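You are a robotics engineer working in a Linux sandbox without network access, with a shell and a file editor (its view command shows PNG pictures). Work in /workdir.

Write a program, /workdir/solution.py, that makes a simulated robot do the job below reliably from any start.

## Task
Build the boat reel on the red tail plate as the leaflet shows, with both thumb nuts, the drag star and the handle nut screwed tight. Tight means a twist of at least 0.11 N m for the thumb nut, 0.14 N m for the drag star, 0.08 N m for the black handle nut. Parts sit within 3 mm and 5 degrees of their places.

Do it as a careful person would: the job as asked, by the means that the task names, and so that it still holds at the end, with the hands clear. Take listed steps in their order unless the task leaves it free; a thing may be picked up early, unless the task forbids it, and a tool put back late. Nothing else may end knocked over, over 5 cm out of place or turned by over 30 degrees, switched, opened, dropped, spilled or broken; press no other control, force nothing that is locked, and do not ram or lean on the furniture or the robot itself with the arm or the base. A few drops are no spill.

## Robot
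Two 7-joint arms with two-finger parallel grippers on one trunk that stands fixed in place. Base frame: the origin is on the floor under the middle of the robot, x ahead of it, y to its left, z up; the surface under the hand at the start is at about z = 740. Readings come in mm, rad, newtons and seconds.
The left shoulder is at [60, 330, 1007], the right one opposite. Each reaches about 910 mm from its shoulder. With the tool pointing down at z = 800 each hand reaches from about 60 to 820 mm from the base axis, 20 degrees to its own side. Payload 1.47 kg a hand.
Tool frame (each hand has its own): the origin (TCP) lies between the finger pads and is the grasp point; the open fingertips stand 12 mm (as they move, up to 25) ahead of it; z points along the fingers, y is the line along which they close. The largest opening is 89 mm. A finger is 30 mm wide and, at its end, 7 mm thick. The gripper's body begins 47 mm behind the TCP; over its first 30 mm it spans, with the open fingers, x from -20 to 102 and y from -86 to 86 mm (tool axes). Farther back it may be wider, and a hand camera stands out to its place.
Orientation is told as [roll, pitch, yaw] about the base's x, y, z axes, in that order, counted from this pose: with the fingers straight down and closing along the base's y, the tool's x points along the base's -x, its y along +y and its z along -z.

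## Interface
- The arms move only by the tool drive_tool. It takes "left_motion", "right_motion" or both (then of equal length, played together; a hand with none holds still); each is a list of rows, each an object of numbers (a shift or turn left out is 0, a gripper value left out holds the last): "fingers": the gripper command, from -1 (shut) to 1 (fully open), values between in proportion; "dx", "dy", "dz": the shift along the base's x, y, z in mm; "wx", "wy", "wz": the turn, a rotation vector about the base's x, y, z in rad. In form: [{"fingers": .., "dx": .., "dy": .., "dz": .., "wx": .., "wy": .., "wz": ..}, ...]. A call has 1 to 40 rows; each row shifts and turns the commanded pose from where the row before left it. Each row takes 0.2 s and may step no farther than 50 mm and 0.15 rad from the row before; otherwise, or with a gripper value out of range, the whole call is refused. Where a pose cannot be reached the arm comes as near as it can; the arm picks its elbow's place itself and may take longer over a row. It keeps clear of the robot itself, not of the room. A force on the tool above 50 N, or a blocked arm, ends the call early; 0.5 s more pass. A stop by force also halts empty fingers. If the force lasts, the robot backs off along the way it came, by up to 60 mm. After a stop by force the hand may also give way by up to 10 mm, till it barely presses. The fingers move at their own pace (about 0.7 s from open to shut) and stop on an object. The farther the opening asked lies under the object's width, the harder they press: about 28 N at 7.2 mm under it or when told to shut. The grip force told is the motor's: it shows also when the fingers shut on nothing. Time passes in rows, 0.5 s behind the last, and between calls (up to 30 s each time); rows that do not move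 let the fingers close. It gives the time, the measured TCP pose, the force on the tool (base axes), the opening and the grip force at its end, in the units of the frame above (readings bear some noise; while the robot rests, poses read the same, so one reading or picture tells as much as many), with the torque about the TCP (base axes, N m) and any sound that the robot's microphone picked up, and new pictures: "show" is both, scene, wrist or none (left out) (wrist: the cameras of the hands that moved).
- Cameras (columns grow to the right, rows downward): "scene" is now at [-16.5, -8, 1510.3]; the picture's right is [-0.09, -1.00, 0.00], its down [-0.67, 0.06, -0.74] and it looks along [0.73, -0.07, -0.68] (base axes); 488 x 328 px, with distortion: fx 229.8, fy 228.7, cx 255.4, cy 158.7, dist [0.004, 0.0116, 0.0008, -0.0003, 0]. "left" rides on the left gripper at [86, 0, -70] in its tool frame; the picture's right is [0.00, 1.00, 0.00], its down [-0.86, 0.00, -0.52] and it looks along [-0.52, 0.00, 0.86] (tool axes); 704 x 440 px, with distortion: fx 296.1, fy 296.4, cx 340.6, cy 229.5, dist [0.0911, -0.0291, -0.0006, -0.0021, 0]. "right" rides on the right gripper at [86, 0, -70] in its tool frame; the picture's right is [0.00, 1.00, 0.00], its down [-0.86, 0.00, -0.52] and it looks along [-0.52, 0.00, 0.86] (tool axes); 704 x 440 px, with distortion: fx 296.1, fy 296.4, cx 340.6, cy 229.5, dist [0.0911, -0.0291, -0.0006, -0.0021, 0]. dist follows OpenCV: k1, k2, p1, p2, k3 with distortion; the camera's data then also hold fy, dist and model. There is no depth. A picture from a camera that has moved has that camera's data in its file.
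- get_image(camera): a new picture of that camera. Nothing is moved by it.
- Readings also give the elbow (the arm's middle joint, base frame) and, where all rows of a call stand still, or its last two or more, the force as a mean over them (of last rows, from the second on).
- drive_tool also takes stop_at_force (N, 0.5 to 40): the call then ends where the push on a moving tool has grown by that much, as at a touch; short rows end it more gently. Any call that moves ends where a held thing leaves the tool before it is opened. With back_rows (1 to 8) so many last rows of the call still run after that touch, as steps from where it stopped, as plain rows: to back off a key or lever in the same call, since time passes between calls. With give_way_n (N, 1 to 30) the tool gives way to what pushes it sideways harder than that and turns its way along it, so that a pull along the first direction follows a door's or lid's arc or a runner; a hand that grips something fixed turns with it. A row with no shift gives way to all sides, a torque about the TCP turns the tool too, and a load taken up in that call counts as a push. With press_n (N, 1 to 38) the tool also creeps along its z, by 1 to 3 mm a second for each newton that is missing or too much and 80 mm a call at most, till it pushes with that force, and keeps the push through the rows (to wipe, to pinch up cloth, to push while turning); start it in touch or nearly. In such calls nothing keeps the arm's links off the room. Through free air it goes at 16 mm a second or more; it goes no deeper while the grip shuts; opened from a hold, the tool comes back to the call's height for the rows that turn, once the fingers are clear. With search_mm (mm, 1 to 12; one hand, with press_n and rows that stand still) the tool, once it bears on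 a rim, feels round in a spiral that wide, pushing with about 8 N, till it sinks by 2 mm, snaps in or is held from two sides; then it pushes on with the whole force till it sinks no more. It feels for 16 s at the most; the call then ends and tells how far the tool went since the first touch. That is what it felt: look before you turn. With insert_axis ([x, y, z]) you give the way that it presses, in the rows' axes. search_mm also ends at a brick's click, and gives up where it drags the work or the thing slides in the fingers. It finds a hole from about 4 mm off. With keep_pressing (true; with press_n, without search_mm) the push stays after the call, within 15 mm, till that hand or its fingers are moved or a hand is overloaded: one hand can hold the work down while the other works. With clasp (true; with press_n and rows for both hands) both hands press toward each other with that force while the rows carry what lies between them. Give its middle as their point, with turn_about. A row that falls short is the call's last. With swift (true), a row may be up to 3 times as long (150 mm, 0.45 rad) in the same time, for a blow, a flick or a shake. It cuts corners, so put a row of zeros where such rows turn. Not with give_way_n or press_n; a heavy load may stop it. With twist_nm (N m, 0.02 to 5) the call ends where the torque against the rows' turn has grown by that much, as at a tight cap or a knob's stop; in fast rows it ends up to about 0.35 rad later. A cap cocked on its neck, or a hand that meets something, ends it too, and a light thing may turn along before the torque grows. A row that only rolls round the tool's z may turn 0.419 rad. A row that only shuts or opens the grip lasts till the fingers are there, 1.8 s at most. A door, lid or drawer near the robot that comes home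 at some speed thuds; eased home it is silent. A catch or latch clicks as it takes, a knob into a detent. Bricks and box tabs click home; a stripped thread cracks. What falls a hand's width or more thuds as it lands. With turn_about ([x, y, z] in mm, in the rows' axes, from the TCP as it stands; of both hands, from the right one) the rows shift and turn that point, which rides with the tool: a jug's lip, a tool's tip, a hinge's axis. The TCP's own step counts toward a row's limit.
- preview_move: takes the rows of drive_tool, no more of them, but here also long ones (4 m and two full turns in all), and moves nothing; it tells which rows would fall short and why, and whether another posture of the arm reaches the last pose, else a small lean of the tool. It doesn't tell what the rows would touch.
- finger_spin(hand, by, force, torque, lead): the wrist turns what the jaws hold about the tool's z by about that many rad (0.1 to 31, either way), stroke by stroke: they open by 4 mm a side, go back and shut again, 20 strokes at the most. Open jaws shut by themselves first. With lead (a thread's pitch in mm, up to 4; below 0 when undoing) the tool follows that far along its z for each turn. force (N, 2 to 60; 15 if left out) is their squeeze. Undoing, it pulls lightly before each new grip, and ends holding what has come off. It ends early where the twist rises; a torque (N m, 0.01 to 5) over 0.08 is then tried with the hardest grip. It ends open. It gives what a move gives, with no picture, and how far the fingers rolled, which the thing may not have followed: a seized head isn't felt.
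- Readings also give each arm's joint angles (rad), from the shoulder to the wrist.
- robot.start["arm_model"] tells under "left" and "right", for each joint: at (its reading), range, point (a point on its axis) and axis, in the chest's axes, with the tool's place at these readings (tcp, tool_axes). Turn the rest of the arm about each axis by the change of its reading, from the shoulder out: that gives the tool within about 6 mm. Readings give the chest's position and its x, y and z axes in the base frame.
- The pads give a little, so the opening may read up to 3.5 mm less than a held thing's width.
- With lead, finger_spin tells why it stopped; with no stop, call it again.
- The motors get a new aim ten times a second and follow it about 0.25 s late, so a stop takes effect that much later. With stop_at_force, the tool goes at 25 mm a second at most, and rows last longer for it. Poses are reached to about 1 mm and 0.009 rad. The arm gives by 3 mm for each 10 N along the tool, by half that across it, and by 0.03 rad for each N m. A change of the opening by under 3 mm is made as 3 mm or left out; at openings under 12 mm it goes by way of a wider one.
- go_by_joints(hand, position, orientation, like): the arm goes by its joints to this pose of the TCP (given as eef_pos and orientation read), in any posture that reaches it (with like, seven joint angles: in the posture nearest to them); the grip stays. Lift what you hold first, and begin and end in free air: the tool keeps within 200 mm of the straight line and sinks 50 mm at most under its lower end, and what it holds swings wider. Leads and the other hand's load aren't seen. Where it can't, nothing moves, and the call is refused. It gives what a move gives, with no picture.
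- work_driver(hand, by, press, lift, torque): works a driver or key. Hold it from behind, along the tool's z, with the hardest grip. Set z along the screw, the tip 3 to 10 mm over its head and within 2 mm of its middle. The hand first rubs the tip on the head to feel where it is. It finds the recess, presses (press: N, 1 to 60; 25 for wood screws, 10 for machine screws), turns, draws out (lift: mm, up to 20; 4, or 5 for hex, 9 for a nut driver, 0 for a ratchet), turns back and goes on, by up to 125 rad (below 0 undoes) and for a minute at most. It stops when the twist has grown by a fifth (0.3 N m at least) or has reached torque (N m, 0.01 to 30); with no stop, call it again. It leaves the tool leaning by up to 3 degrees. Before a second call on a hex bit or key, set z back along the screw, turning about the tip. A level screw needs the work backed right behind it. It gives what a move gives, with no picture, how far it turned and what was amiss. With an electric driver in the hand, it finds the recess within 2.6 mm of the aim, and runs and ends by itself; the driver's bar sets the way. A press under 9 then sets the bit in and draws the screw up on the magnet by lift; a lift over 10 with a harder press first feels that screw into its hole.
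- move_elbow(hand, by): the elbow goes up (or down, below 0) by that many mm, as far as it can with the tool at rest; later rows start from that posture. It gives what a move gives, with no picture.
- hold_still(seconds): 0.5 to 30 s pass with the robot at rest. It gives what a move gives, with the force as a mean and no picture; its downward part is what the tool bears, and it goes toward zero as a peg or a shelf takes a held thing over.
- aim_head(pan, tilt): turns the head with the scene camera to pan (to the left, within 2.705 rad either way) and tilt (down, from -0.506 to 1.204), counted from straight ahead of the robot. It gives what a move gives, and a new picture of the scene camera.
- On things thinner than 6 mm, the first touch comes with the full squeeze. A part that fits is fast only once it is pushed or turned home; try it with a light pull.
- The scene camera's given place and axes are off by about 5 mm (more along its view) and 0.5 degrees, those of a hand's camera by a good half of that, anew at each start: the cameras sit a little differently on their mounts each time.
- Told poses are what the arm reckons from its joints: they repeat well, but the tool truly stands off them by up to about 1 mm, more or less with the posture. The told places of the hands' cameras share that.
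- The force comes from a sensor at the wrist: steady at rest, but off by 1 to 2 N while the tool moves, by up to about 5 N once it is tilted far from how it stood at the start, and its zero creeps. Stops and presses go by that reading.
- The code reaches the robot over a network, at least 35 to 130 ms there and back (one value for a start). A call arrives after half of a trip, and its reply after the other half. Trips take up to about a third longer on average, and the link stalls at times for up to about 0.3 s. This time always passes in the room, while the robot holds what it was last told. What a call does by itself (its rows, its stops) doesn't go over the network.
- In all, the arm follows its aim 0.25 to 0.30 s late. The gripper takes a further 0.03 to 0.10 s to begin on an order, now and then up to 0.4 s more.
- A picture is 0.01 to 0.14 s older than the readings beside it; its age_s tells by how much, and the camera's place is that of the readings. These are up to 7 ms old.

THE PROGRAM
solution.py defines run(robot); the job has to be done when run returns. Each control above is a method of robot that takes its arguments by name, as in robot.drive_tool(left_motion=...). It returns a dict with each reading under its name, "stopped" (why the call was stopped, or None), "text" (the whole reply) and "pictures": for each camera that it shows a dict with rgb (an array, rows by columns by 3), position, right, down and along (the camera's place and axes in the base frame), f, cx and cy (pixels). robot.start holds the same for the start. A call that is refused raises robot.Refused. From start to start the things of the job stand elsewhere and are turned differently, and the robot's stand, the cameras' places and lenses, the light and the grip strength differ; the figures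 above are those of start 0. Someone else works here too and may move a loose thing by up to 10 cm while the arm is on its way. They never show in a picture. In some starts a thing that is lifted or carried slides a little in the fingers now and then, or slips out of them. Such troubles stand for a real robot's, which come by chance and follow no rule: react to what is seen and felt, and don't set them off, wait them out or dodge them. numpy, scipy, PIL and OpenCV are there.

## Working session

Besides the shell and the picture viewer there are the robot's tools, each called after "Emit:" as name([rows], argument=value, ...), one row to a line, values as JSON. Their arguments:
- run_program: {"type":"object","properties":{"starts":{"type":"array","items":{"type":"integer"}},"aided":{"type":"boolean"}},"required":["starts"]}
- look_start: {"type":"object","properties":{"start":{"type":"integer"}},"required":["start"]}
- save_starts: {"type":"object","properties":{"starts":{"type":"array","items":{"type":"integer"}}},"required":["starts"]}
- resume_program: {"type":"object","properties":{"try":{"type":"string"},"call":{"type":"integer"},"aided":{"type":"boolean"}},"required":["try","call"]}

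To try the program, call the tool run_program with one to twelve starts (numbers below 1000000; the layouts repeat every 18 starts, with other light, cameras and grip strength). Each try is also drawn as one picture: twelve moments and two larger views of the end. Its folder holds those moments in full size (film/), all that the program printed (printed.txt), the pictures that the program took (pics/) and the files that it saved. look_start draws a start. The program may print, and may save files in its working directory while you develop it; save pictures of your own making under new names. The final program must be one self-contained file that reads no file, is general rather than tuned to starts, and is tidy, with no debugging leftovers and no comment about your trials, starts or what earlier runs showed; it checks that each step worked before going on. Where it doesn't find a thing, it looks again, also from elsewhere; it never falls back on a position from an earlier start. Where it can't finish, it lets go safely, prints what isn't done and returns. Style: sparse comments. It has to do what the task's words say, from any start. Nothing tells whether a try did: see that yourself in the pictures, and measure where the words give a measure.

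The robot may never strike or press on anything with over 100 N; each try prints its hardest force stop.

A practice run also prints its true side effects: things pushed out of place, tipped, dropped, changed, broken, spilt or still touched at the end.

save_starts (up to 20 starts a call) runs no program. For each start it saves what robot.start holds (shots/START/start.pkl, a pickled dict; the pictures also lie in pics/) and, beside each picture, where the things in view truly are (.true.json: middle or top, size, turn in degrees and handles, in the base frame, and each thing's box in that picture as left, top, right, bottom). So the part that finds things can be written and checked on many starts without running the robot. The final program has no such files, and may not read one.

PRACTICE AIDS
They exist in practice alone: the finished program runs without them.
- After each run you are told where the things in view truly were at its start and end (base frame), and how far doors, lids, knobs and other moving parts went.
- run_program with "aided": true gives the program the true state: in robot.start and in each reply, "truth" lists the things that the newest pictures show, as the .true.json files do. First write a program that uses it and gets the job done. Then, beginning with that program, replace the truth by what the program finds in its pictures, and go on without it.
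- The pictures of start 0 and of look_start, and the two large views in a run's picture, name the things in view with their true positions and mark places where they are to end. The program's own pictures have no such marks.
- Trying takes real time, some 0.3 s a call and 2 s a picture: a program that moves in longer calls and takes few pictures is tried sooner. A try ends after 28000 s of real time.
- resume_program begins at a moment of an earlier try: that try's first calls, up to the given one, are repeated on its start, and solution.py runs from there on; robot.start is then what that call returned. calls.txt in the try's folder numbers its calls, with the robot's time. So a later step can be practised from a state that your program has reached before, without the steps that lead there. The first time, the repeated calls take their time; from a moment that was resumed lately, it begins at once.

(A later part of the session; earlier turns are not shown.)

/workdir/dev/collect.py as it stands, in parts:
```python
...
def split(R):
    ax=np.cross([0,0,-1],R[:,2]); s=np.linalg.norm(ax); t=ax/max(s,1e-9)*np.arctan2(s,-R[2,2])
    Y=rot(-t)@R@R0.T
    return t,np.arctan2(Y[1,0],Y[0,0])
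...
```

View /workdir/v/a.png

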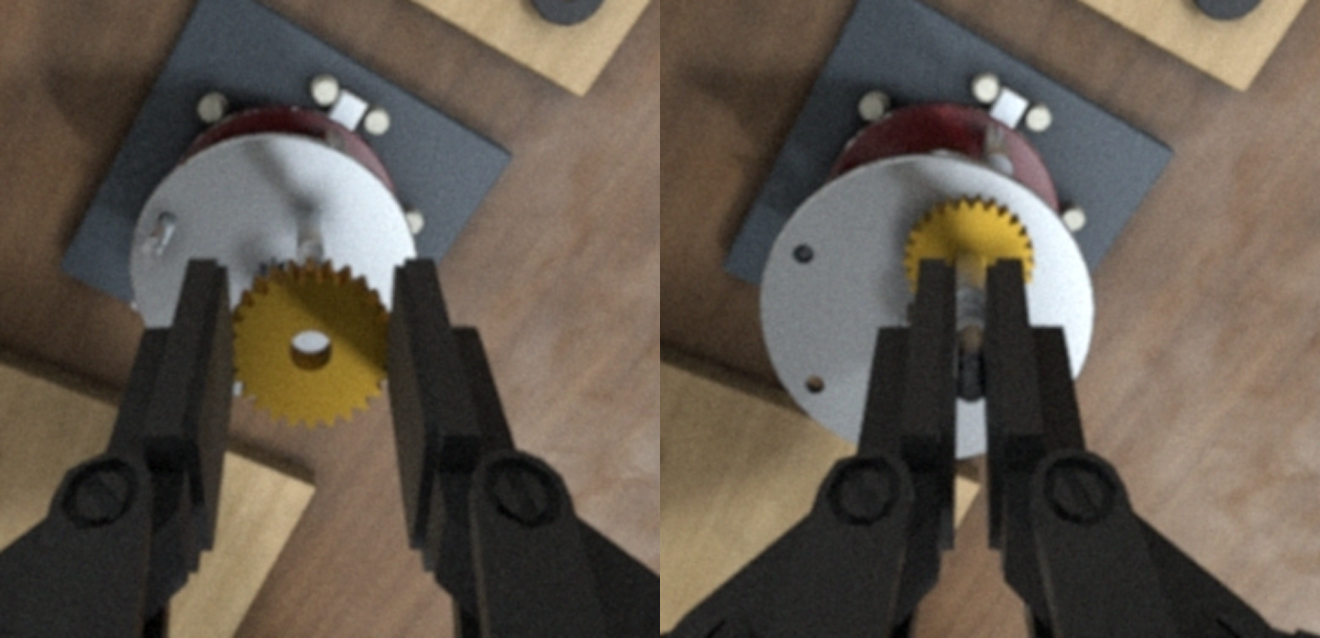

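View /workdir/v/b.png

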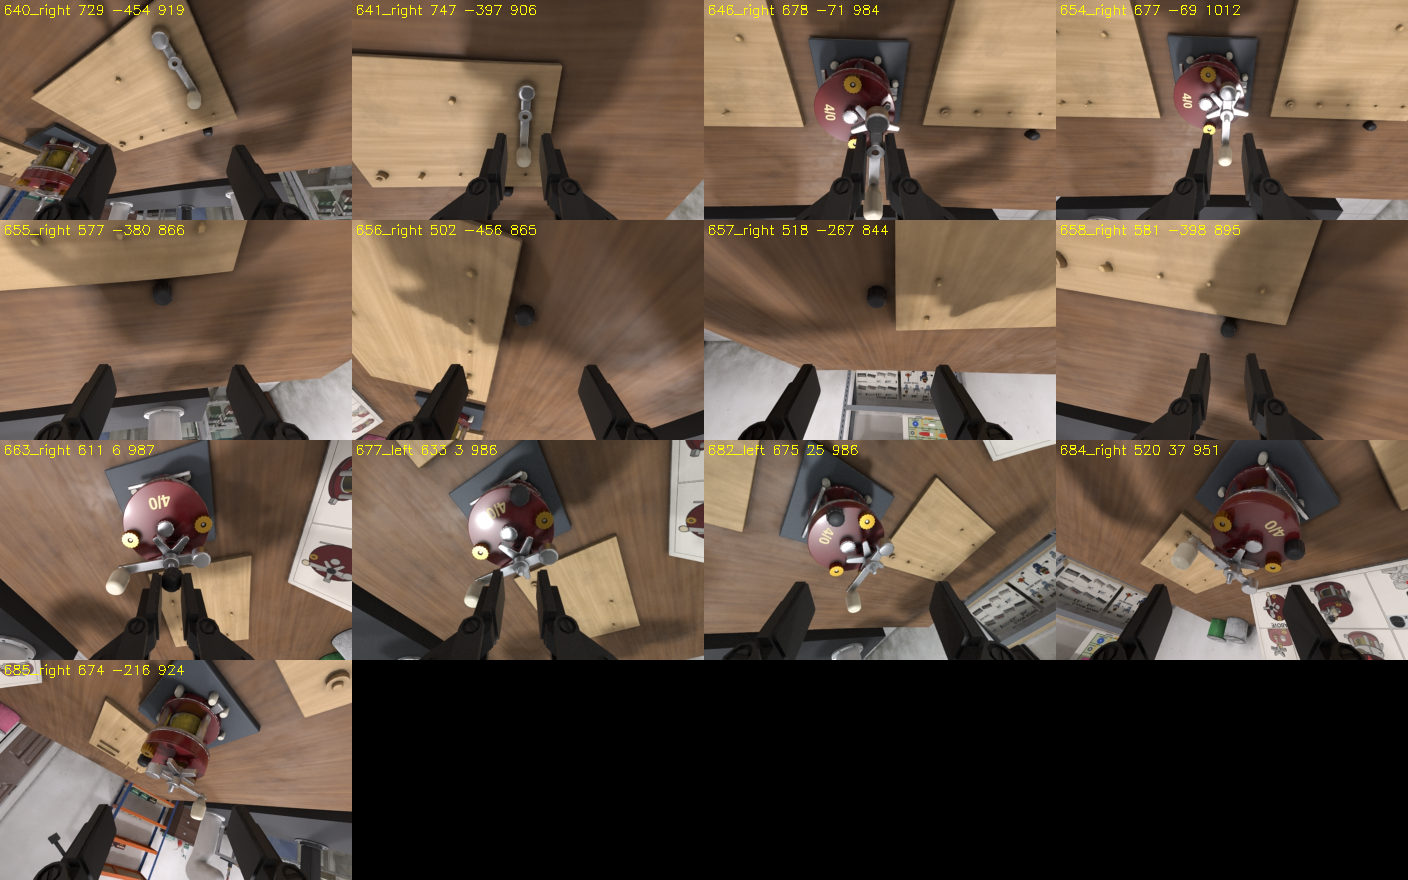

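View /workdir/v/cs.png

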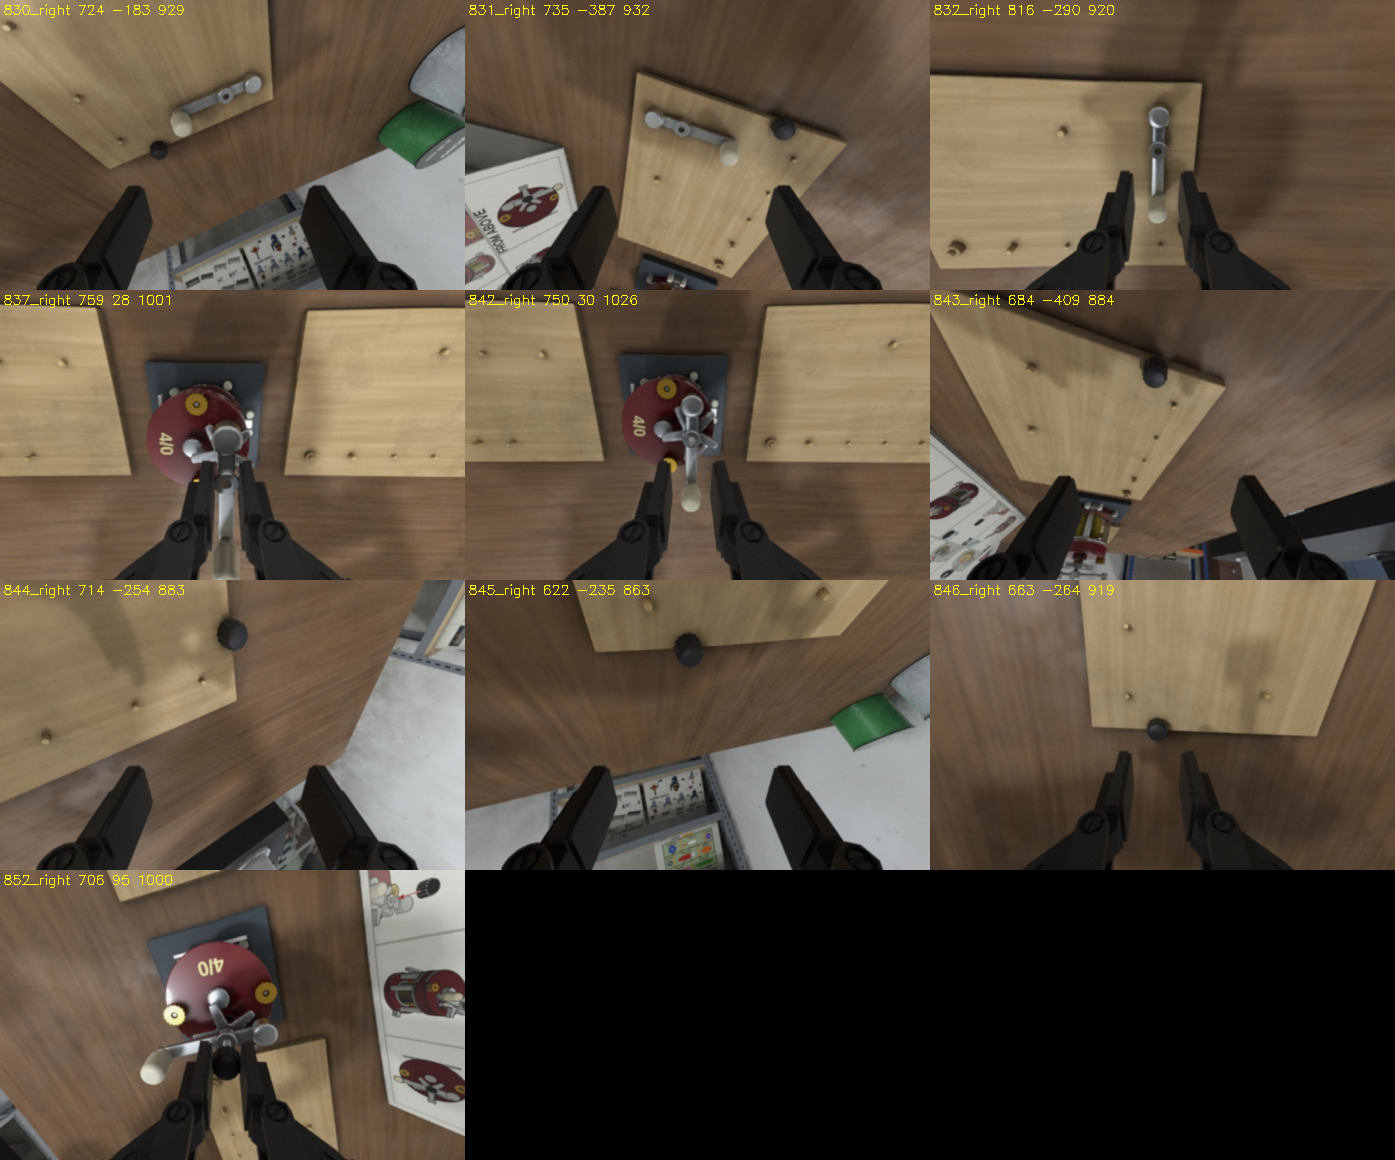

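```bash
cd /workdir && python3 - <<'E'
for s,a,b in ((95,605,650),(90,785,807),(97,184,200)):
    L=[l.split() for l in open(f'runs/027_start{s}/calls.txt')]
    print(s,' '.join('%s:%.1f%s'%(L[i][0],float(L[i][1])-float(L[i-1][1]),'' if L[i][3]=='drive_tool' else '*') for i in range(a,b)))
E
cat dev/rec.py; cat dev/lg.sh dev/ns.sh dev/ed.py; cat /tmp/dry.py; cat dev/replay.py | head -40; cat dev/scene.py | head -40; ls runs | tail -40 | tr '\n' ' '
```

```text
95 606:2.5 607:1.0 608:2.3 609:3.5 610:1.2 611:0.9 612:1.4 613:1.1 614:1.4 615:1.1 616:3.5 617:1.1 618:1.2 619:1.1 620:1.4 621:2.7 622:3.2 623:2.6 624:1.2 625:1.1 626:1.6 627:2.8 628:4.5 629:3.3 630:5.1 631:2.8 632:3.2 633:1.9 634:1.8 635:1.3 636:1.8 637:1.8 638:1.3 639:1.9 640:2.5 641:1.2 642:2.5 643:1.7 644:2.1 645:2.6 646:7.3 647:3.3 648:3.8 649:4.4 650:3.0
90 786:2.7 787:3.4 788:2.9 789:2.0 790:2.5 791:1.0 792:2.3 793:3.7 794:1.2 795:0.8 796:2.1 797:1.2 798:1.5 799:1.0 800:3.5 801:1.1 802:1.5 803:3.5 804:4.9 805:4.1 806:4.1 807:1.0
97 185:2.2 186:4.6 187:1.1 188:0.7 189:5.3 190:1.4 191:5.3 192:3.5 193:4.3 194:4.5 195:5.3 196:5.0 197:5.2 198:4.7 199:4.3 200:2.6
"""Dev-only wrapper: logs every call (arguments, reply, pictures) to log.pkl as a stream."""
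import pickle, cv2, numpy as np, time
class Rec:
    def __init__(s,robot,n0=0):
        s._r=robot; s.start=robot.start; s.Refused=robot.Refused; s.n=n0; s.tag=''
        s._f=open('log.pkl','wb'); s._t=open('log.txt','w'); s._keep('start',{},robot.start)
    def note(s,*a): print(*a,file=s._t,flush=True)
    def _keep(s,name,kw,r):
        r=dict(r); r['pictures']={c:{**p,'rgb':cv2.imencode('.png',p['rgb'])[1]} for c,p in r.get('pictures',{}).items()}
        r['call']=(s.n,name,kw); pickle.dump((s.tag,r),s._f); s._f.flush()
        if name=='start' or 't' not in r: return
        hs=[h for h in('left','right') if h+'_motion' in kw or kw.get('hand')==h]
        o={k:v for k,v in kw.items() if 'motion' not in k and k not in('show','hand')}
        x=[l for l in r['text'].split('\n') if l and not l.startswith(('t:','left_','right_','chest','head','left joints','right joints'))]
        f=lambda v,d:' '.join('%.*f'%(d,a) for a in v)
        s.note(s.n,'%.1f'%r['t'],s.tag,'' if name=='drive_tool' else name,o or '',*['%s[%s|%s] F[%s] M[%s] w%.1f g%.0f'%(h[0],f(r[h+'_eef_pos'],1),f(r[h+'_orientation'],3),f(r[h+'_wrist_force'],1),f(r[h+'_wrist_torque'],2),r[h+'_gripper_width'],r[h+'_gripper_force']) for h in hs],x or '')
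    def __getattr__(s,name):
        fn=getattr(s._r,name)
        def call(**kw):
            r=fn(**kw); s.n+=1; s._keep(name,kw,r); return r
        return call
def stream(run,decode=True):
    out=[]
    with open(f'/workdir/runs/{run}/log.pkl','rb') as f:
        while True:
            try: t,r=pickle.load(f)
            except (EOFError,pickle.UnpicklingError): break
            if decode:
                for p in r['pictures'].values(): p['rgb']=cv2.imdecode(p['rgb'],1)
            out.append((t,r))
    return out
#!/bin/bash
# lg.sh run from to : compact log
sed -n "${2:-1},${3:-9999}p" /workdir/runs/$1/log.txt | sed -E "s/\{'swift': True\}/sw/; s/'stop_at_force'/saf/; s/\"stopped in row ([0-9]+) \((left|right) hand\): the force on the tool changed.*/STOP\1/; s/'size': \[[^]]*\], //; s/'(name|centre|foot_top_z)': //g; s/-?0\.00[0-9]/0/g; s/the (left|right) tool went since the first touch/went/" | cut -c1-${4:-200}
#!/bin/bash
# ns.sh run [width] : the notes only
grep '^#' /workdir/runs/$1/log.txt | cut -c3-${2:-170}
import glob
def sub(key,a,b):
    f=glob.glob('/workdir/src/%s_*.py'%key)[0]; s=open(f).read(); assert s.count(a)==1,(f,s.count(a),a); open(f,'w').write(s.replace(a,b))
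# dry run of screw() on a kinematic fake robot
import sys; sys.path.insert(0,'/workdir/dev')
from scene import *
import sol
class Kin:
    start=Fake.start; Refused=ValueError
    def __init__(s): s.T={}; s.w={'left':89,'right':89}; s.turned=0; s.seat=0; s.k=0; s.slip=1; s.t=0; s.n=0
    def reply(s,stopped=None,show='none'):
        r=dict(s.start); r['stopped']=stopped; r['pictures']={h:s.start['pictures'][h] for h in s.moved} if show=='wrist' else {}
        for h,T in s.T.items():
            a=next(a for a in s.job.arms if a.name==h)
            r[h+'_eef_pos']=T[:3,3]; r[h+'_orientation']=Rotation.from_matrix((T@DOWN)[:3,:3]).as_euler('xyz'); r[h+'_gripper_width']=s.w[h]; r[h+'_joint angles']=[0,0,0,0,0,1,a.side*a.posture(T)[1]]; r[h+'_wrist_torque']=[0,0,min(s.slip,max(0.02,(s.turned-s.seat)*s.k))*(s.w[h]<=s.width)]
        return r
    def drive_tool(s,show,**k):
        s.moved=[h for h in s.T if h+'_motion' in k]; s.n+=1; s.t+=0.6
        for h in s.moved:
            assert 1<=len(k[h+'_motion'])<=40
            for row in k[h+'_motion']:
                d=np.array([row[c] for c in('dx','dy','dz')]); w=np.array([row[c] for c in('wx','wy','wz')]); m=3 if k.get('swift') else 1; s.t+=0.2
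                assert norm(d)<=50*m and norm(w)<=0.15*m,(d,w,k.keys())
                if 'fingers' in row: s.w[h]=max(44.4*(row['fingers']+1),s.width); s.t+=0.5
                T=s.T[h]; s.T[h]=pose(T[:3,3]+d,(turn(*w)@T)[:3,:3])
                if s.k and s.w[h]<=s.width and s.job.arms[h=='right'].held is None:
                    s.turned-=w[2]
                    if 'twist_nm' in k and (s.turned-s.seat)*s.k>k['twist_nm']: s.turned+=w[2]; return s.reply('twist',show)
        return s.reply(None,show)
    def go_by_joints(s,hand,**k): s.T[hand]=next(a for a in s.job.arms if a.name==hand).home; return s.reply()
for run in ('007_start1','007_start9'):
    j=job_of(run); K=j.robot=Kin(); K.job=j; K.T={a.name:a.home for a in j.arms}
    j.refit_reel=lambda *a:None; j.refit_grip=lambda *a:None; j.find=lambda p:None; j.height_on_rod=lambda p,h:(setattr(p,'pose',j.tail@p.seat),0)[1]
    sol.refine=lambda s,T,*a,**k:T; sol.edge_fit=lambda *a:(1,99)
    if '9' in run: j.parts[3].pose=shift(719,38,740); j.parts[-1].pose=shift(578,-330,740)
    sd=j.set_down
    def set_down(arm,goal):
        p=arm.held; sd(arm,goal); p.pose=level(p.shape,goal,TABLE) if tilt_of(goal)<0.6 else goal
    j.set_down=set_down
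    ps=sol.plan_strokes
    def pl(*a,ps=ps):
        r=ps(*a); print('   strokes',r[0].name,(a[1]@r[1])[:3,3].round(1),np.degrees(r[2]-r[3]).round()); return r
    if '1' in run[-1]: sol.plan_strokes=pl
    b=j.bites; j.bites=lambda a,w,o:b(a,w,True)
    for p in j.parts:
        K.width=p.width; t=K.t; c=time.time(); n=K.n
        if p.thread: K.turned=1.6; K.seat=2*pi*(6.95 if 'handle' in p.name else 5.92); K.k,K.slip={'t':(0.32,0.15),'d':(0.55,9),'h':(9,0.2)}[p.name[0]]
        j.fit(p); print(p.name,'robot %.0f s, %d calls, cpu %.0f'%(K.t-t,K.n-n,time.time()-c), '%.3f'%((K.turned-K.seat)*K.k) if p.thread else '')
    Y=[0.6,0.2,0]
    def cy(c): y=Y.pop(0); c.pose=j.tail@c.seat@turn(z=y); K.turned=K.seat; print('crank',y); return y
    j.crank_yaw=cy; j.square_crank(); print(Y)
    j.finish()
"""Replays a logged run through its own program and dumps the hover cases (first look before each insertion)."""
import sys,os,pickle,importlib.util
for k in ('OMP_NUM_THREADS','OPENBLAS_NUM_THREADS'): os.environ[k]='1'
sys.path.insert(0,'/workdir/dev')
import numpy as np, cv2
cv2.setNumThreads(1)
from rec import stream
class Replay:
    class Refused(Exception): pass
    def __init__(s,run): s.L=[r for _,r in stream(run,False)]; s.i=0; s.start=s.get(0)
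    def get(s,i):
        r=dict(s.L[i]); r['pictures']={c:{**p,'rgb':cv2.imdecode(p['rgb'],1)} for c,p in r['pictures'].items()}; return r
    def __getattr__(s,name):
        def call(**kw):
            if s.L[s.i+1]['call'][1]!=name: raise s.Refused()
            s.i+=1
            if s.L[s.i]['call'][2]!=kw: print('diverged at',s.i); raise SystemExit
            return s.get(s.i)
        return call
def module(run):
    spec=importlib.util.spec_from_file_location('used','/workdir/runs/%s/sol_used.py'%run); m=importlib.util.module_from_spec(spec); spec.loader.exec_module(m); return m
if __name__=='__main__':
  for run in sys.argv[1:]:
    m=module(run); R=Replay(run); cases=[]; fresh=[False]
    ins,ref=m.Job.insert,m.Job.refit_grip
    def insert(j,arm,local): fresh[0]=local; r=ins(j,arm,local); fresh[0]=False; return r
    def refit(j,arm,*a):
        if fresh[0] is not False:
            cases.append(dict(run=run,n=R.i,arm=arm.name,part=j.parts.index(arm.held),grip=arm.grip,tool=arm.tool,opening=arm.opening,fix=arm.camera.fix,white=arm.camera.white,
              pic=R.L[R.i]['pictures'][arm.name],tail=j.tail,jig=j.jig,local=fresh[0],built=[(j.parts.index(p),p.pose) for p in j.built],
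              after=[{k:v for k,v in r.items() if k not in('pictures','text')} for r in R.L[R.i-3:R.i+6]])); fresh[0]=False
        return ref(j,arm,*a)
    m.Job.insert,m.Job.refit_grip=insert,refit
    try: m.run(R)
    except (SystemExit,IndexError): pass
    pickle.dump(cases,open('/workdir/runs/%s/hover.pkl'%run,'wb')); print(run,len(cases))
import sys,time,pickle; sys.path.insert(0,'/workdir/dev')
from data import *
SC=pickle.load(open('/workdir/dev/scenes.pkl','rb'))
class Fake:
    start=pickle.load(open('/workdir/shots/0/start.pkl','rb'))
def job_of(run):
    s=SC[run]; j=Job(Fake()); j.jig,j.tail,j.leaflet=s['jig'],s['tail'],s['leaflet']; j.planks=[(PLANKS[k],T) for k,T in s['planks'].items()]
    j.area=(j.jig[:2,3]-[345,620],j.jig[:2,3]+[330,620])
    for p,T in zip(j.parts,s['poses']): p.pose=T
    for a in j.arms: a.aim=a.tool=a.home; a.joints=np.array([-0.23,0.2,0,1.8,0,1.2,-0.2])
    return j
def desc(arm,T):
    l,y=lean_and_yaw(T); sp,ro,be=arm.posture(T); return '[%s ln%.0f sp%.0f ro%.1f]'%(' '.join('%.0f'%v for v in T[:3,3]),np.degrees(norm(l)),sp,ro)
019_start44 020_start31 021_start10 021_start28 022_start54 022_start55 022_start56 022_start57 022_start58 022_start59 022_start61 022_start63 022_start68 022_start71 023_start34 023_start59 024_start59 024_start68 025_start59 025_start68 026_start76 026_start78 026_start80 026_start81 026_start82 026_start83 026_start84 026_start85 026_start87 026_start88 027_start104 027_start107 027_start90 027_start91 027_start92 027_start93 027_start94 027_start95 027_start97 027_start99 
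```

```bash
cd /workdir && for r in runs/026_start* runs/024_start* runs/022_start*; do echo "== $r"; awk '/# FIT handle nut/{f=1} f' $r/log.txt | grep -E "peck|CAUGHT|BITES|INSERT|GO FAILED|STROKES|HEIGHT|GRIP|PLAN" | cut -c1-150 | head -14; done
```

```text
== runs/026_start76
# PLAN 1s handle nut right  c0.3 [522 -410 768 ln0 sp393 ro-0.2] [640 -24 897 ln0 sp596 ro0.8] goal z869 t0 tipz 3.0
# GRIP moved 0.5 0.3 0.0 0.0 0.0 0.0 e0.65 n34 [640.1 -24.5 893.6] t0 y-135
# peck h7.4 at 0.1 0.3 F 1.0 0.5 -0.2 STOP
# CAUGHT True h7.3
# BITES True w0.1 False
# INSERT True h7.0
# STROKES ('left', '225 deg', '[641 -25 900 ln0 sp620 ro1.7]')
== runs/026_start78
# PLAN 1s handle nut right  c2.2 [784 -91 771 ln20 sp607 ro-0.1] [640 -25 902 ln20 sp539 ro1.0] goal z870 t0 tipz 8.0
# GRIP moved -0.7 0.3 0.0 0.0 -0.0 0.0 e0.63 n37 [639.6 -23.3 895.7] t0 y105
# peck h6.1 at -0.6 -0.3 F -1.8 -0.8 0.3 STOP
# CAUGHT True h6.6
# BITES True w-0.4 False
# INSERT True h6.3
# STROKES ('left', '225 deg', '[641 -23 901 ln0 sp620 ro1.7]')
== runs/026_start80
# PLAN 1s handle nut left  c0.2 [460 1 768 ln0 sp442 ro1.0] [590 79 897 ln0 sp529 ro0.7] goal z869 t0 tipz 3.0
# GRIP moved -0.3 0.2 -0.0 -0.0 0.0 0.0 e0.74 n36 [589.8 79.3 895.3] t0 y-89
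# peck h6.7 at 0.4 -1.3 F 1.4 -0.9 2.3 
# CAUGHT False h7.0
# BITES True w-0.2 False
# INSERT True h6.6
# STROKES ('left', '225 deg', '[590 79 900 ln0 sp530 ro1.6]')
== runs/026_start81
# PLAN 9s handle nut right PARK c10.7 [587 -332 773 ln15 sp513 ro-0.3] [434 7 769 ln48 sp410 ro-2.2] goal z751 t102 tipz 8.0
# GRIP moved 0.3 -0.2 0.0 -0.0 -0.0 -0.0 e0.69 n38 [448.9 -0.3 775.3] t102 y-22
# PLAN 4s handle nut right PARK c4.8 [452 -4 771 ln12 sp460 ro-0.9] [436 6 769 ln48 sp411 ro-2.2] goal z746 t30 tipz 9.0
# GRIP moved -0.9 -0.1 0.0 -0.0 0.0 0.0 e0.51 n35 [451.0 -1.0 777.4] t30 y158
# PLAN 1s handle nut right  c1.3 [442 3 768 ln0 sp431 ro-0.6] [689 -74 897 ln0 sp618 ro0.7] goal z869 t0 tipz 3.0
# GRIP moved -0.8 0.2 -0.0 -0.0 -0.0 0.0 e0.67 n35 [690.8 -71.2 895.4] t0 y-75
# peck h6.9 at 0.0 -0.4 F -0.4 0.0 1.7 
# CAUGHT True h6.8
# BITES True w-0.5 False
# INSERT True h6.6
# STROKES ('right', '225 deg', '[690 -71 900 ln0 sp621 ro1.7]')
== runs/026_start82
# PLAN 1s handle nut right  c0.6 [477 -236 768 ln0 sp352 ro0.5] [590 -71 897 ln0 sp532 ro0.9] goal z869 t0 tipz 3.0
# GRIP moved -0.2 -0.0 -0.0 0.0 -0.0 0.0 e0.58 n32 [589.2 -71.7 895.5] t0 y165
# peck h6.8 at -0.1 -0.7 F -1.0 -0.2 -0.5 STOP
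# CAUGHT True h7.0
# BITES True w-0.7 False
# INSERT True h6.8
# STROKES ('left', '225 deg', '[591 -71 900 ln0 sp606 ro1.7]')
== runs/026_start83
# PLAN 1s handle nut right  c0.2 [670 -344 780 ln0 sp535 ro-0.6] [592 -72 897 ln0 sp533 ro0.9] goal z869 t0 tipz 3.0
# GRIP moved -0.1 -0.0 -0.0 0.0 -0.0 -0.0 e0.71 n34 [591.6 -72.2 896.0] t0 y-135
# peck h7.3 at -0.7 0.1 F 0.5 0.0 0.5 STOP
# CAUGHT True h7.6
# BITES True w0.4 False
# INSERT True h7.3
# STROKES ('left', '225 deg', '[592 -72 900 ln0 sp607 ro1.7]')
== runs/026_start84
# PLAN 1s handle nut right  c1.7 [790 -456 770 ln10 sp624 ro-0.2] [641 -124 899 ln10 sp524 ro0.8] goal z870 t0 tipz 5.0
# GRIP moved 0.0 -1.5 0.0 -0.0 -0.0 0.0 e0.61 n39 [640.5 -124.4 893.9] t0 y-15
# peck h6.6 at -1.1 -0.4 F -1.2 -1.7 0.8 STOP
# CAUGHT True h6.9
# BITES True w0.0 False
# INSERT True h6.5
# STROKES ('right', '225 deg', '[642 -123 901 ln0 sp560 ro1.8]')
== runs/026_start85
# PLAN 0s handle nut right  c0.2 [626 -499 768 ln0 sp515 ro1.1] [590 -72 897 ln0 sp532 ro0.9] goal z869 t0 tipz 3.0
# GRIP moved 0.1 -0.2 -0.0 -0.0 0.0 -0.0 e0.66 n35 [590.3 -73.2 894.5] t0 y15
# peck h6.9 at -0.2 -0.9 F 0.2 -0.6 0.0 STOP
# CAUGHT True h7.0
# BITES True w0.3 False
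# INSERT True h6.6
# STROKES ('left', '225 deg', '[591 -72 900 ln0 sp607 ro1.7]')
== runs/026_start87
# PLAN 1s handle nut left  c1.1 [534 -154 768 ln0 sp602 ro0.1] [644 78 897 ln0 sp576 ro0.9] goal z869 t0 tipz 3.0
# GRIP moved -0.5 0.1 0.0 -0.0 0.0 -0.0 e0.67 n36 [639.8 76.5 894.4] t0 y45
# peck h7.0 at -0.1 -0.8 F -0.6 -0.1 0.4 STOP
# CAUGHT False h9.8
# BITES True w0.2 False
# INSERT True h7.2
# STROKES ('left', '225 deg', '[641 77 900 ln0 sp575 ro1.7]')
== runs/026_start88
# PLAN 1s handle nut right  c0.8 [497 -335 768 ln0 sp362 ro-0.8] [592 78 897 ln0 sp610 ro0.7] goal z869 t0 tipz 3.0
# GO FAILED [592 77 915 ln0 sp614 ro0.7] 0.27 0.33 0.19 1.85 -0.07 0.97 0.08
# INSERT False h-6.6
# PLAN 1s handle nut left  c0.8 [538 -166 781 ln0 sp613 ro-1.1] [595 79 898 ln0 sp533 ro0.7] goal z869 t0 tipz 4.0
# GRIP moved -0.0 0.8 -0.0 -0.0 0.0 0.0 e0.67 n34 [593.1 78.9 895.9] t0 y-60
# peck h7.3 at 0.3 -0.7 F 0.9 -2.9 0.2 STOP
# CAUGHT False h7.5
# BITES True w-0.2 False
# INSERT True h7.2
# STROKES ('left', '225 deg', '[591 79 900 ln0 sp531 ro1.8]')
== runs/024_start59
# PLAN 1s handle nut right  c1.6 [493 -376 771 ln10 sp404 ro0.1] [589 -76 900 ln10 sp559 ro0.8] goal z870 t0 tipz 6.0
# GRIP moved 0.0 -0.3 -0.0 0.0 -0.0 0.0 e0.64 n37 [590.6 -71.2 895.1] t0 y-135 TRUE d[0.4 -0.8 0.9] t0 y113 z888
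# peck h6.6 at 0.0 -1.6 F -1.6 -2.4 0.9 STOP
# CAUGHT False h9.3
# BITES False w0.9 False
# peck h10.1 at -0.2 1.9 F -0.2 -0.2 1.0 STOP
# CAUGHT False h10.0
# BITES True w0.5 False
# INSERT True h7.6
# STROKES ('left', '225 deg', '[590 -72 901 ln0 sp606 ro1.7]')
== runs/024_start68
# PLAN 1s handle nut right  c0.8 [542 -458 768 ln0 sp423 ro-1.5] [592 -67 897 ln0 sp535 ro0.8] goal z869 t0 tipz 3.0
# GRIP moved 0.7 -0.1 0.0 0.0 -0.0 -0.0 e0.53 n35 [590.0 -72.9 895.3] t0 y-120 TRUE d[0.0 -0.1 -0.3] t0 y124 z888
# peck h7.3 at -0.4 0.2 F -0.4 -0.5 0.6 STOP
# CAUGHT True h7.3
# BITES True w0.0 False
# INSERT True h7.1
# STROKES ('left', '225 deg', '[591 -73 900 ln0 sp607 ro1.7]')
== runs/022_start54
# PLAN 1s handle nut right  c1.9 [666 -331 781 ln10 sp524 ro1.5] [688 22 898 ln10 sp628 ro0.9] goal z869 t0 tipz 4.0
# GRIP moved 0.2 0.1 -0.0 0.0 0.0 0.0 e0.68 n38 [688.3 26.2 894.8] t0 y106
# peck h7.1 at 0.0 -0.6 F -0.1 0.6 0.9 STOP
# CAUGHT True h7.5
# BITES True w0.6 False
# INSERT True h7.0
# STROKES ('left', '225 deg', '[689 27 900 ln0 sp638 ro1.6]')
== runs/022_start55
# PLAN 1s handle nut right  c1.3 [490 -362 769 ln5 sp378 ro0.1] [590 -78 899 ln5 sp544 ro0.8] goal z870 t0 tipz 4.0
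# GRIP moved -0.0 -0.6 0.0 -0.0 0.0 0.0 e0.64 n34 [592.2 -72.7 895.7] t0 y15
# peck h8.3 at -0.4 -0.5 F -1.9 0.7 -0.4 STOP
# CAUGHT False h8.0
# BITES True w-0.1 False
# INSERT True h6.9
# STROKES ('left', '225 deg', '[592 -72 901 ln0 sp607 ro1.7]')
== runs/022_start56
# PLAN 0s handle nut right  c0.2 [603 -440 768 ln0 sp478 ro-0.1] [640 -22 898 ln0 sp597 ro0.8] goal z870 t0 tipz 3.0
# GRIP moved 0.3 -0.8 -0.0 0.0 0.0 0.0 e0.73 n35 [639.7 -20.9 896.3] t0 y149
# peck h6.5 at -0.3 -0.7 F -1.5 -3.3 2.3 
# CAUGHT True h6.3
# BITES True w0.4 False
# INSERT True h6.0
# STROKES ('left', '225 deg', '[641 -22 901 ln0 sp619 ro1.7]')
== runs/022_start57
# PLAN 0s handle nut right  c2.0 [806 -272 782 ln15 sp611 ro-0.1] [690 -23 898 ln15 sp598 ro1.0] goal z868 t0 tipz 6.0
# GRIP moved 0.3 0.4 -0.0 -0.0 0.0 -0.0 e0.54 n38 [689.7 -22.7 893.2] t0 y60
# peck h11.5 at -0.3 0.2 F 0.0 0.4 1.2 STOP
# peck h11.5 at -0.3 0.5 F 0.0 0.4 1.0 STOP
# peck h8.7 at 1.4 -1.4 F 1.5 0.5 1.1 STOP
# CAUGHT True h8.7
# BITES True w0.3 False
# INSERT True h8.8
# STROKES ('right', '142 deg', '[690 -25 899 ln0 sp639 ro1.2]')
== runs/022_start58
# PLAN 1s handle nut right  c0.3 [523 -409 768 ln0 sp394 ro0.5] [641 -24 897 ln0 sp597 ro0.8] goal z869 t0 tipz 3.0
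# GRIP moved 0.4 1.4 0.0 -0.0 -0.0 0.0 e0.68 n35 [639.3 -25.0 893.4] t0 y-166
# peck h7.2 at -0.6 -0.6 F -1.8 -1.4 0.3 STOP
# CAUGHT True h7.7
# BITES True w-0.2 False
# INSERT True h7.0
# STROKES ('left', '225 deg', '[642 -24 900 ln0 sp621 ro1.7]')
# GO FAILED [702 -168 812 ln16 sp544 ro0.1] 0.27 0.69 0.03 1.54 -0.31 0.74 -0.03
# GO FAILED [763 -196 818 ln18 sp576 ro-0.8] 0.17 0.81 -0.02 1.36 0.26 0.69 0.73
# PLAN 8s handle nut right PARK c7.8 [777 -222 778 ln60 sp611 ro1.9] [451 9 775 ln40 sp582 ro0.5] goal z747 t20 tipz 12.0
# GO FAILED [451 8 800 ln40 sp582 ro0.5] -0.31 0.68 0.56 1.69 0.31 0.66 -1.50
# GO FAILED [803 -103 824 ln21 sp631 ro0.6] 0.35 1.08 -0.00 0.88 -0.25 0.88 -0.54
== runs/022_start59
== runs/022_start61
# PLAN 1s handle nut right PARK c13.1 [550 -456 771 ln9 sp455 ro-0.0] [449 -1 771 ln6 sp460 ro0.1] goal z749 t90 tipz 11.0
# GRIP moved -1.1 -0.8 0.0 -0.0 0.0 -0.0 e0.70 n32 [449.6 -0.1 775.0] t90 y135
# PLAN 4s handle nut left PARK c5.8 [438 -3 771 ln17 sp428 ro-1.3] [450 16 769 ln52 sp385 ro-2.3] goal z745 t20 tipz 10.0
# GRIP moved 0.1 -0.4 -0.0 0.0 0.0 -0.0 e0.55 n36 [450.2 0.8 777.5] t20 y137
# PLAN 1s handle nut right  c0.4 [451 2 769 ln0 sp437 ro-1.0] [641 -121 899 ln0 sp559 ro0.7] goal z870 t0 tipz 4.0
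# GRIP moved 0.3 0.1 0.0 0.0 -0.0 0.0 e0.63 n33 [640.9 -121.9 895.5] t0 y-105
# peck h6.3 at -0.4 -0.1 F -0.9 -0.6 2.5 
# CAUGHT True h6.3
# BITES True w0.6 False
# INSERT True h6.1
# STROKES ('right', '225 deg', '[642 -121 901 ln0 sp560 ro1.7]')
== runs/022_start63
== runs/022_start68
== runs/022_start71
# PLAN 1s handle nut left  c0.3 [453 -149 768 ln0 sp544 ro0.2] [589 -72 896 ln0 sp604 ro0.7] goal z868 t0 tipz 3.0
# GRIP moved 0.1 -0.1 -0.0 -0.0 0.0 -0.0 e0.63 n35 [588.7 -72.8 893.3] t0 y-30
# peck h8.1 at -0.1 -0.1 F 1.0 0.9 -2.2 STOP
# CAUGHT False h9.5
# BITES True w-0.4 False
# INSERT True h8.2
# STROKES ('left', '225 deg', '[589 -73 899 ln0 sp606 ro1.7]')
```

```bash
cd /workdir && for r in runs/01[6-9]_start* runs/02[0-6]_start*; do [ -f $r/log.txt ] || continue; n=$(grep -c "# PICK True" $r/log.txt); echo "== $r picks $n"; grep -E "left the tool|held thing" $r/log.txt | sed -E "s/\{'swift': True\}/sw/; s/\|[^]]*\]/]/; s/M\[[^]]*\]//" | cut -c1-190; done
```

```text
== runs/016_start10 picks 0
== runs/017_start1 picks 6
== runs/017_start10 picks 6
54 178.7 foot  sw r[591.1 -14.8 895.4] F[-0.2 0.5 -0.5]  w0.0 g17 ['stopped in row 10 (right hand): the held thing left the tool; the commanded pose is now the measured one']
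== runs/018_start18 picks 18
144 414.6 main_gear  sw l[604.2 247.5 860.9] F[0.0 0.3 0.3]  w0.0 g19 ['stopped in row 5 (left hand): the held thing left the tool; the commanded pose is now the measured one']
== runs/018_start20 picks 20
== runs/018_start21 picks 15
== runs/018_start22 picks 20
306 816.1 thumb_nut  sw l[438.7 -6.1 801.8] F[-0.3 0.6 0.4]  w0.0 g23 ['stopped in row 10 (left hand): the held thing left the tool; the commanded pose is now the measured one']
645 1507.8 handle_nut  sw r[574.7 -231.4 881.4] F[-0.4 -0.1 -0.5]  w0.0 g23 ['stopped in row 9 (right hand): the held thing left the tool; the commanded pose is now the measured one']
== runs/018_start23 picks 15
== runs/018_start25 picks 14
== runs/018_start26 picks 16
182 464.6 spacer  sw r[570.6 -146.5 881.1] F[0.1 0.2 0.0]  w0.0 g23 ['stopped in row 7 (right hand): the held thing left the tool; the commanded pose is now the measured one']
440 985.4 drag_star  sw r[764.1 -270.7 845.2] F[-0.2 0.2 0.0]  w0.0 g20 ['stopped in row 4 (right hand): the held thing left the tool; the commanded pose is now the measured one']
== runs/018_start27 picks 22
== runs/018_start32 picks 16
== runs/018_start35 picks 16
== runs/019_start19 picks 15
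== runs/019_start24 picks 16
171 465.8 side_cover  sw r[702.8 -186.7 934.1] F[-0.3 0.1 -0.3]  w0.0 g22 ['stopped in row 5 (right hand): the held thing left the tool; the commanded pose is now the measured one']
== runs/019_start28 picks 15
== runs/019_start29 picks 15
== runs/019_start30 picks 15
== runs/019_start31 picks 16
== runs/019_start33 picks 15
== runs/019_start34 picks 15
== runs/019_start43 picks 16
== runs/019_start44 picks 15
== runs/021_start10 picks 0
247 450.9 thumb_nut  {'twist_nm': 0.07, 'swift': True} r[550.5 -48.8 866.9] F[0.0 0.3 -0.1]  w0.0 g19 ['stopped in row 2 (right hand): the held thing left the tool; the commanded pose is now
251 456.1 thumb_nut   r[551.1 -50.1 867.0] F[-0.1 0.6 -0.4]  w0.0 g20 ['stopped in row 3 (right hand): the held thing left the tool; the commanded pose is now the measured one']
266 473.8 thumb_nut   r[551.0 -50.7 867.0] F[-0.4 -0.1 1.9]  w0.0 g20 ['stopped in row 2 (right hand): the held thing left the tool; the commanded pose is now the measured one']
288 498.2 thumb_nut   r[550.6 -50.5 866.9] F[-0.3 -0.7 2.3]  w0.0 g18 ['stopped in row 2 (right hand): the held thing left the tool; the commanded pose is now the measured one']
289 499.0 thumb_nut   r[550.2 -50.5 866.9] F[-0.2 0.3 0.4]  w0.0 g20 ['stopped in row 2 (right hand): the held thing left the tool; the commanded pose is now the measured one']
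310 522.2 thumb_nut   r[551.3 -49.4 866.9] F[-0.2 0.1 2.3]  w0.0 g20 ['stopped in row 3 (right hand): the held thing left the tool; the commanded pose is now the measured one']
318 534.4 thumb_nut   r[551.1 -50.2 866.9] F[-0.7 0.1 1.8]  w0.0 g18 ['stopped in row 3 (right hand): the held thing left the tool; the commanded pose is now the measured one']
== runs/021_start28 picks 0
== runs/022_start54 picks 16
== runs/022_start55 picks 15
== runs/022_start56 picks 16
== runs/022_start57 picks 16
== runs/022_start58 picks 19
690 1456.9 handle_nut  sw l[617.8 297.1 896.3] F[-0.1 0.2 -0.5]  w12.8 g0 r[617.6 -202.2 896.5|0.002 0.497 -3.138] F[-1.0 0.0 -0.5] M[0.06 -0.18 0.01] w12.5 g0 ['stopped in row 5 (right hand
735 1566.6 handle_nut  sw r[686.4 -156.9 849.3] F[-1.6 -0.3 -0.3]  w0.0 g22 ['stops so far: 1, the hardest at 52 N', 'stopped in row 6 (right hand): the held thing left the tool; the command
== runs/022_start59 picks 12
== runs/022_start61 picks 17
769 1532.6 handle_nut  {'swift': True, 'twist_nm': 0.08} r[643.1 -121.6 913.7] F[-0.8 -0.8 1.5]  w0.0 g22 ['stopped in row 1 (right hand): the held thing left the tool; the commanded pose is
795 1579.7 handle_nut  {'swift': True, 'twist_nm': 0.08} r[642.3 -120.6 911.4] F[-0.1 -1.0 1.7]  w0.0 g22 ['stopped in row 5 (right hand): the held thing left the tool; the commanded pose is
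821 1631.1 handle_nut  {'swift': True, 'twist_nm': 0.08} r[642.5 -122.6 909.4] F[-0.3 -0.7 1.5]  w0.0 g23 ['stopped in row 7 (right hand): the held thing left the tool; the commanded pose is
== runs/022_start63 picks 14
== runs/022_start68 picks 22
== runs/022_start71 picks 15
== runs/023_start34 picks 0
359 613.8 thumb_nut   r[539.1 109.0 861.5] F[-0.9 -0.1 0.7]  w0.0 g17 ['stopped in row 15 (right hand): the held thing left the tool; the commanded pose is now the measured one']
363 620.4 thumb_nut   r[534.7 99.9 861.5] F[-1.8 0.0 0.6]  w0.0 g19 ['stopped in row 9 (right hand): the held thing left the tool; the commanded pose is now the measured one']
== runs/023_start59 picks 0
356 583.7 thumb_nut   r[540.2 -40.8 861.7] F[-0.5 0.2 -0.1]  w0.0 g15 ['stopped in row 15 (right hand): the held thing left the tool; the commanded pose is now the measured one']
360 591.0 thumb_nut   r[533.7 -48.2 861.5] F[-1.8 -0.8 0.2]  w0.0 g17 ['stopped in row 10 (right hand): the held thing left the tool; the commanded pose is now the measured one']
== runs/024_start59 picks 15
== runs/024_start68 picks 17
117 339.4 main_gear  sw l[663.2 14.6 888.7] F[0.1 0.3 0.1]  w0.0 g20 ['stopped in row 6 (left hand): the held thing left the tool; the commanded pose is now the measured one']
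== runs/025_start59 picks 0
== runs/025_start68 picks 0
== runs/026_start76 picks 17
== runs/026_start78 picks 15
== runs/026_start80 picks 15
== runs/026_start81 picks 19
== runs/026_start82 picks 15
== runs/026_start83 picks 15
== runs/026_start84 picks 15
== runs/026_start85 picks 16
== runs/026_start87 picks 15
== runs/026_start88 picks 17
168 406.1 main_gear   l[814.5 374.6 803.4] F[1.1 -3.2 2.0]  w0.0 g22 ['stopped in row 8 (left hand): the held thing left the tool; the commanded pose is now the measured one']
219 549.6 side_cover   r[670.8 -28.6 821.4] F[-0.9 0.1 -0.4]  w0.0 g22 ['stopped in row 6 (right hand): the held thing left the tool; the commanded pose is now the measured one']
599 1226.2 drag_star  sw r[673.5 -90.3 880.0] F[-1.1 0.7 -1.5]  w0.0 g16 ['stopped in row 8 (right hand): the held thing left the tool; the commanded pose is now the measured one']
690 1444.4 handle_nut  sw r[550.7 -97.8 890.8] F[-1.2 0.4 -1.4]  w0.0 g23 ['heard: thud', 'stopped in row 9 (right hand): the held thing left the tool; the commanded pose is now the measured
```

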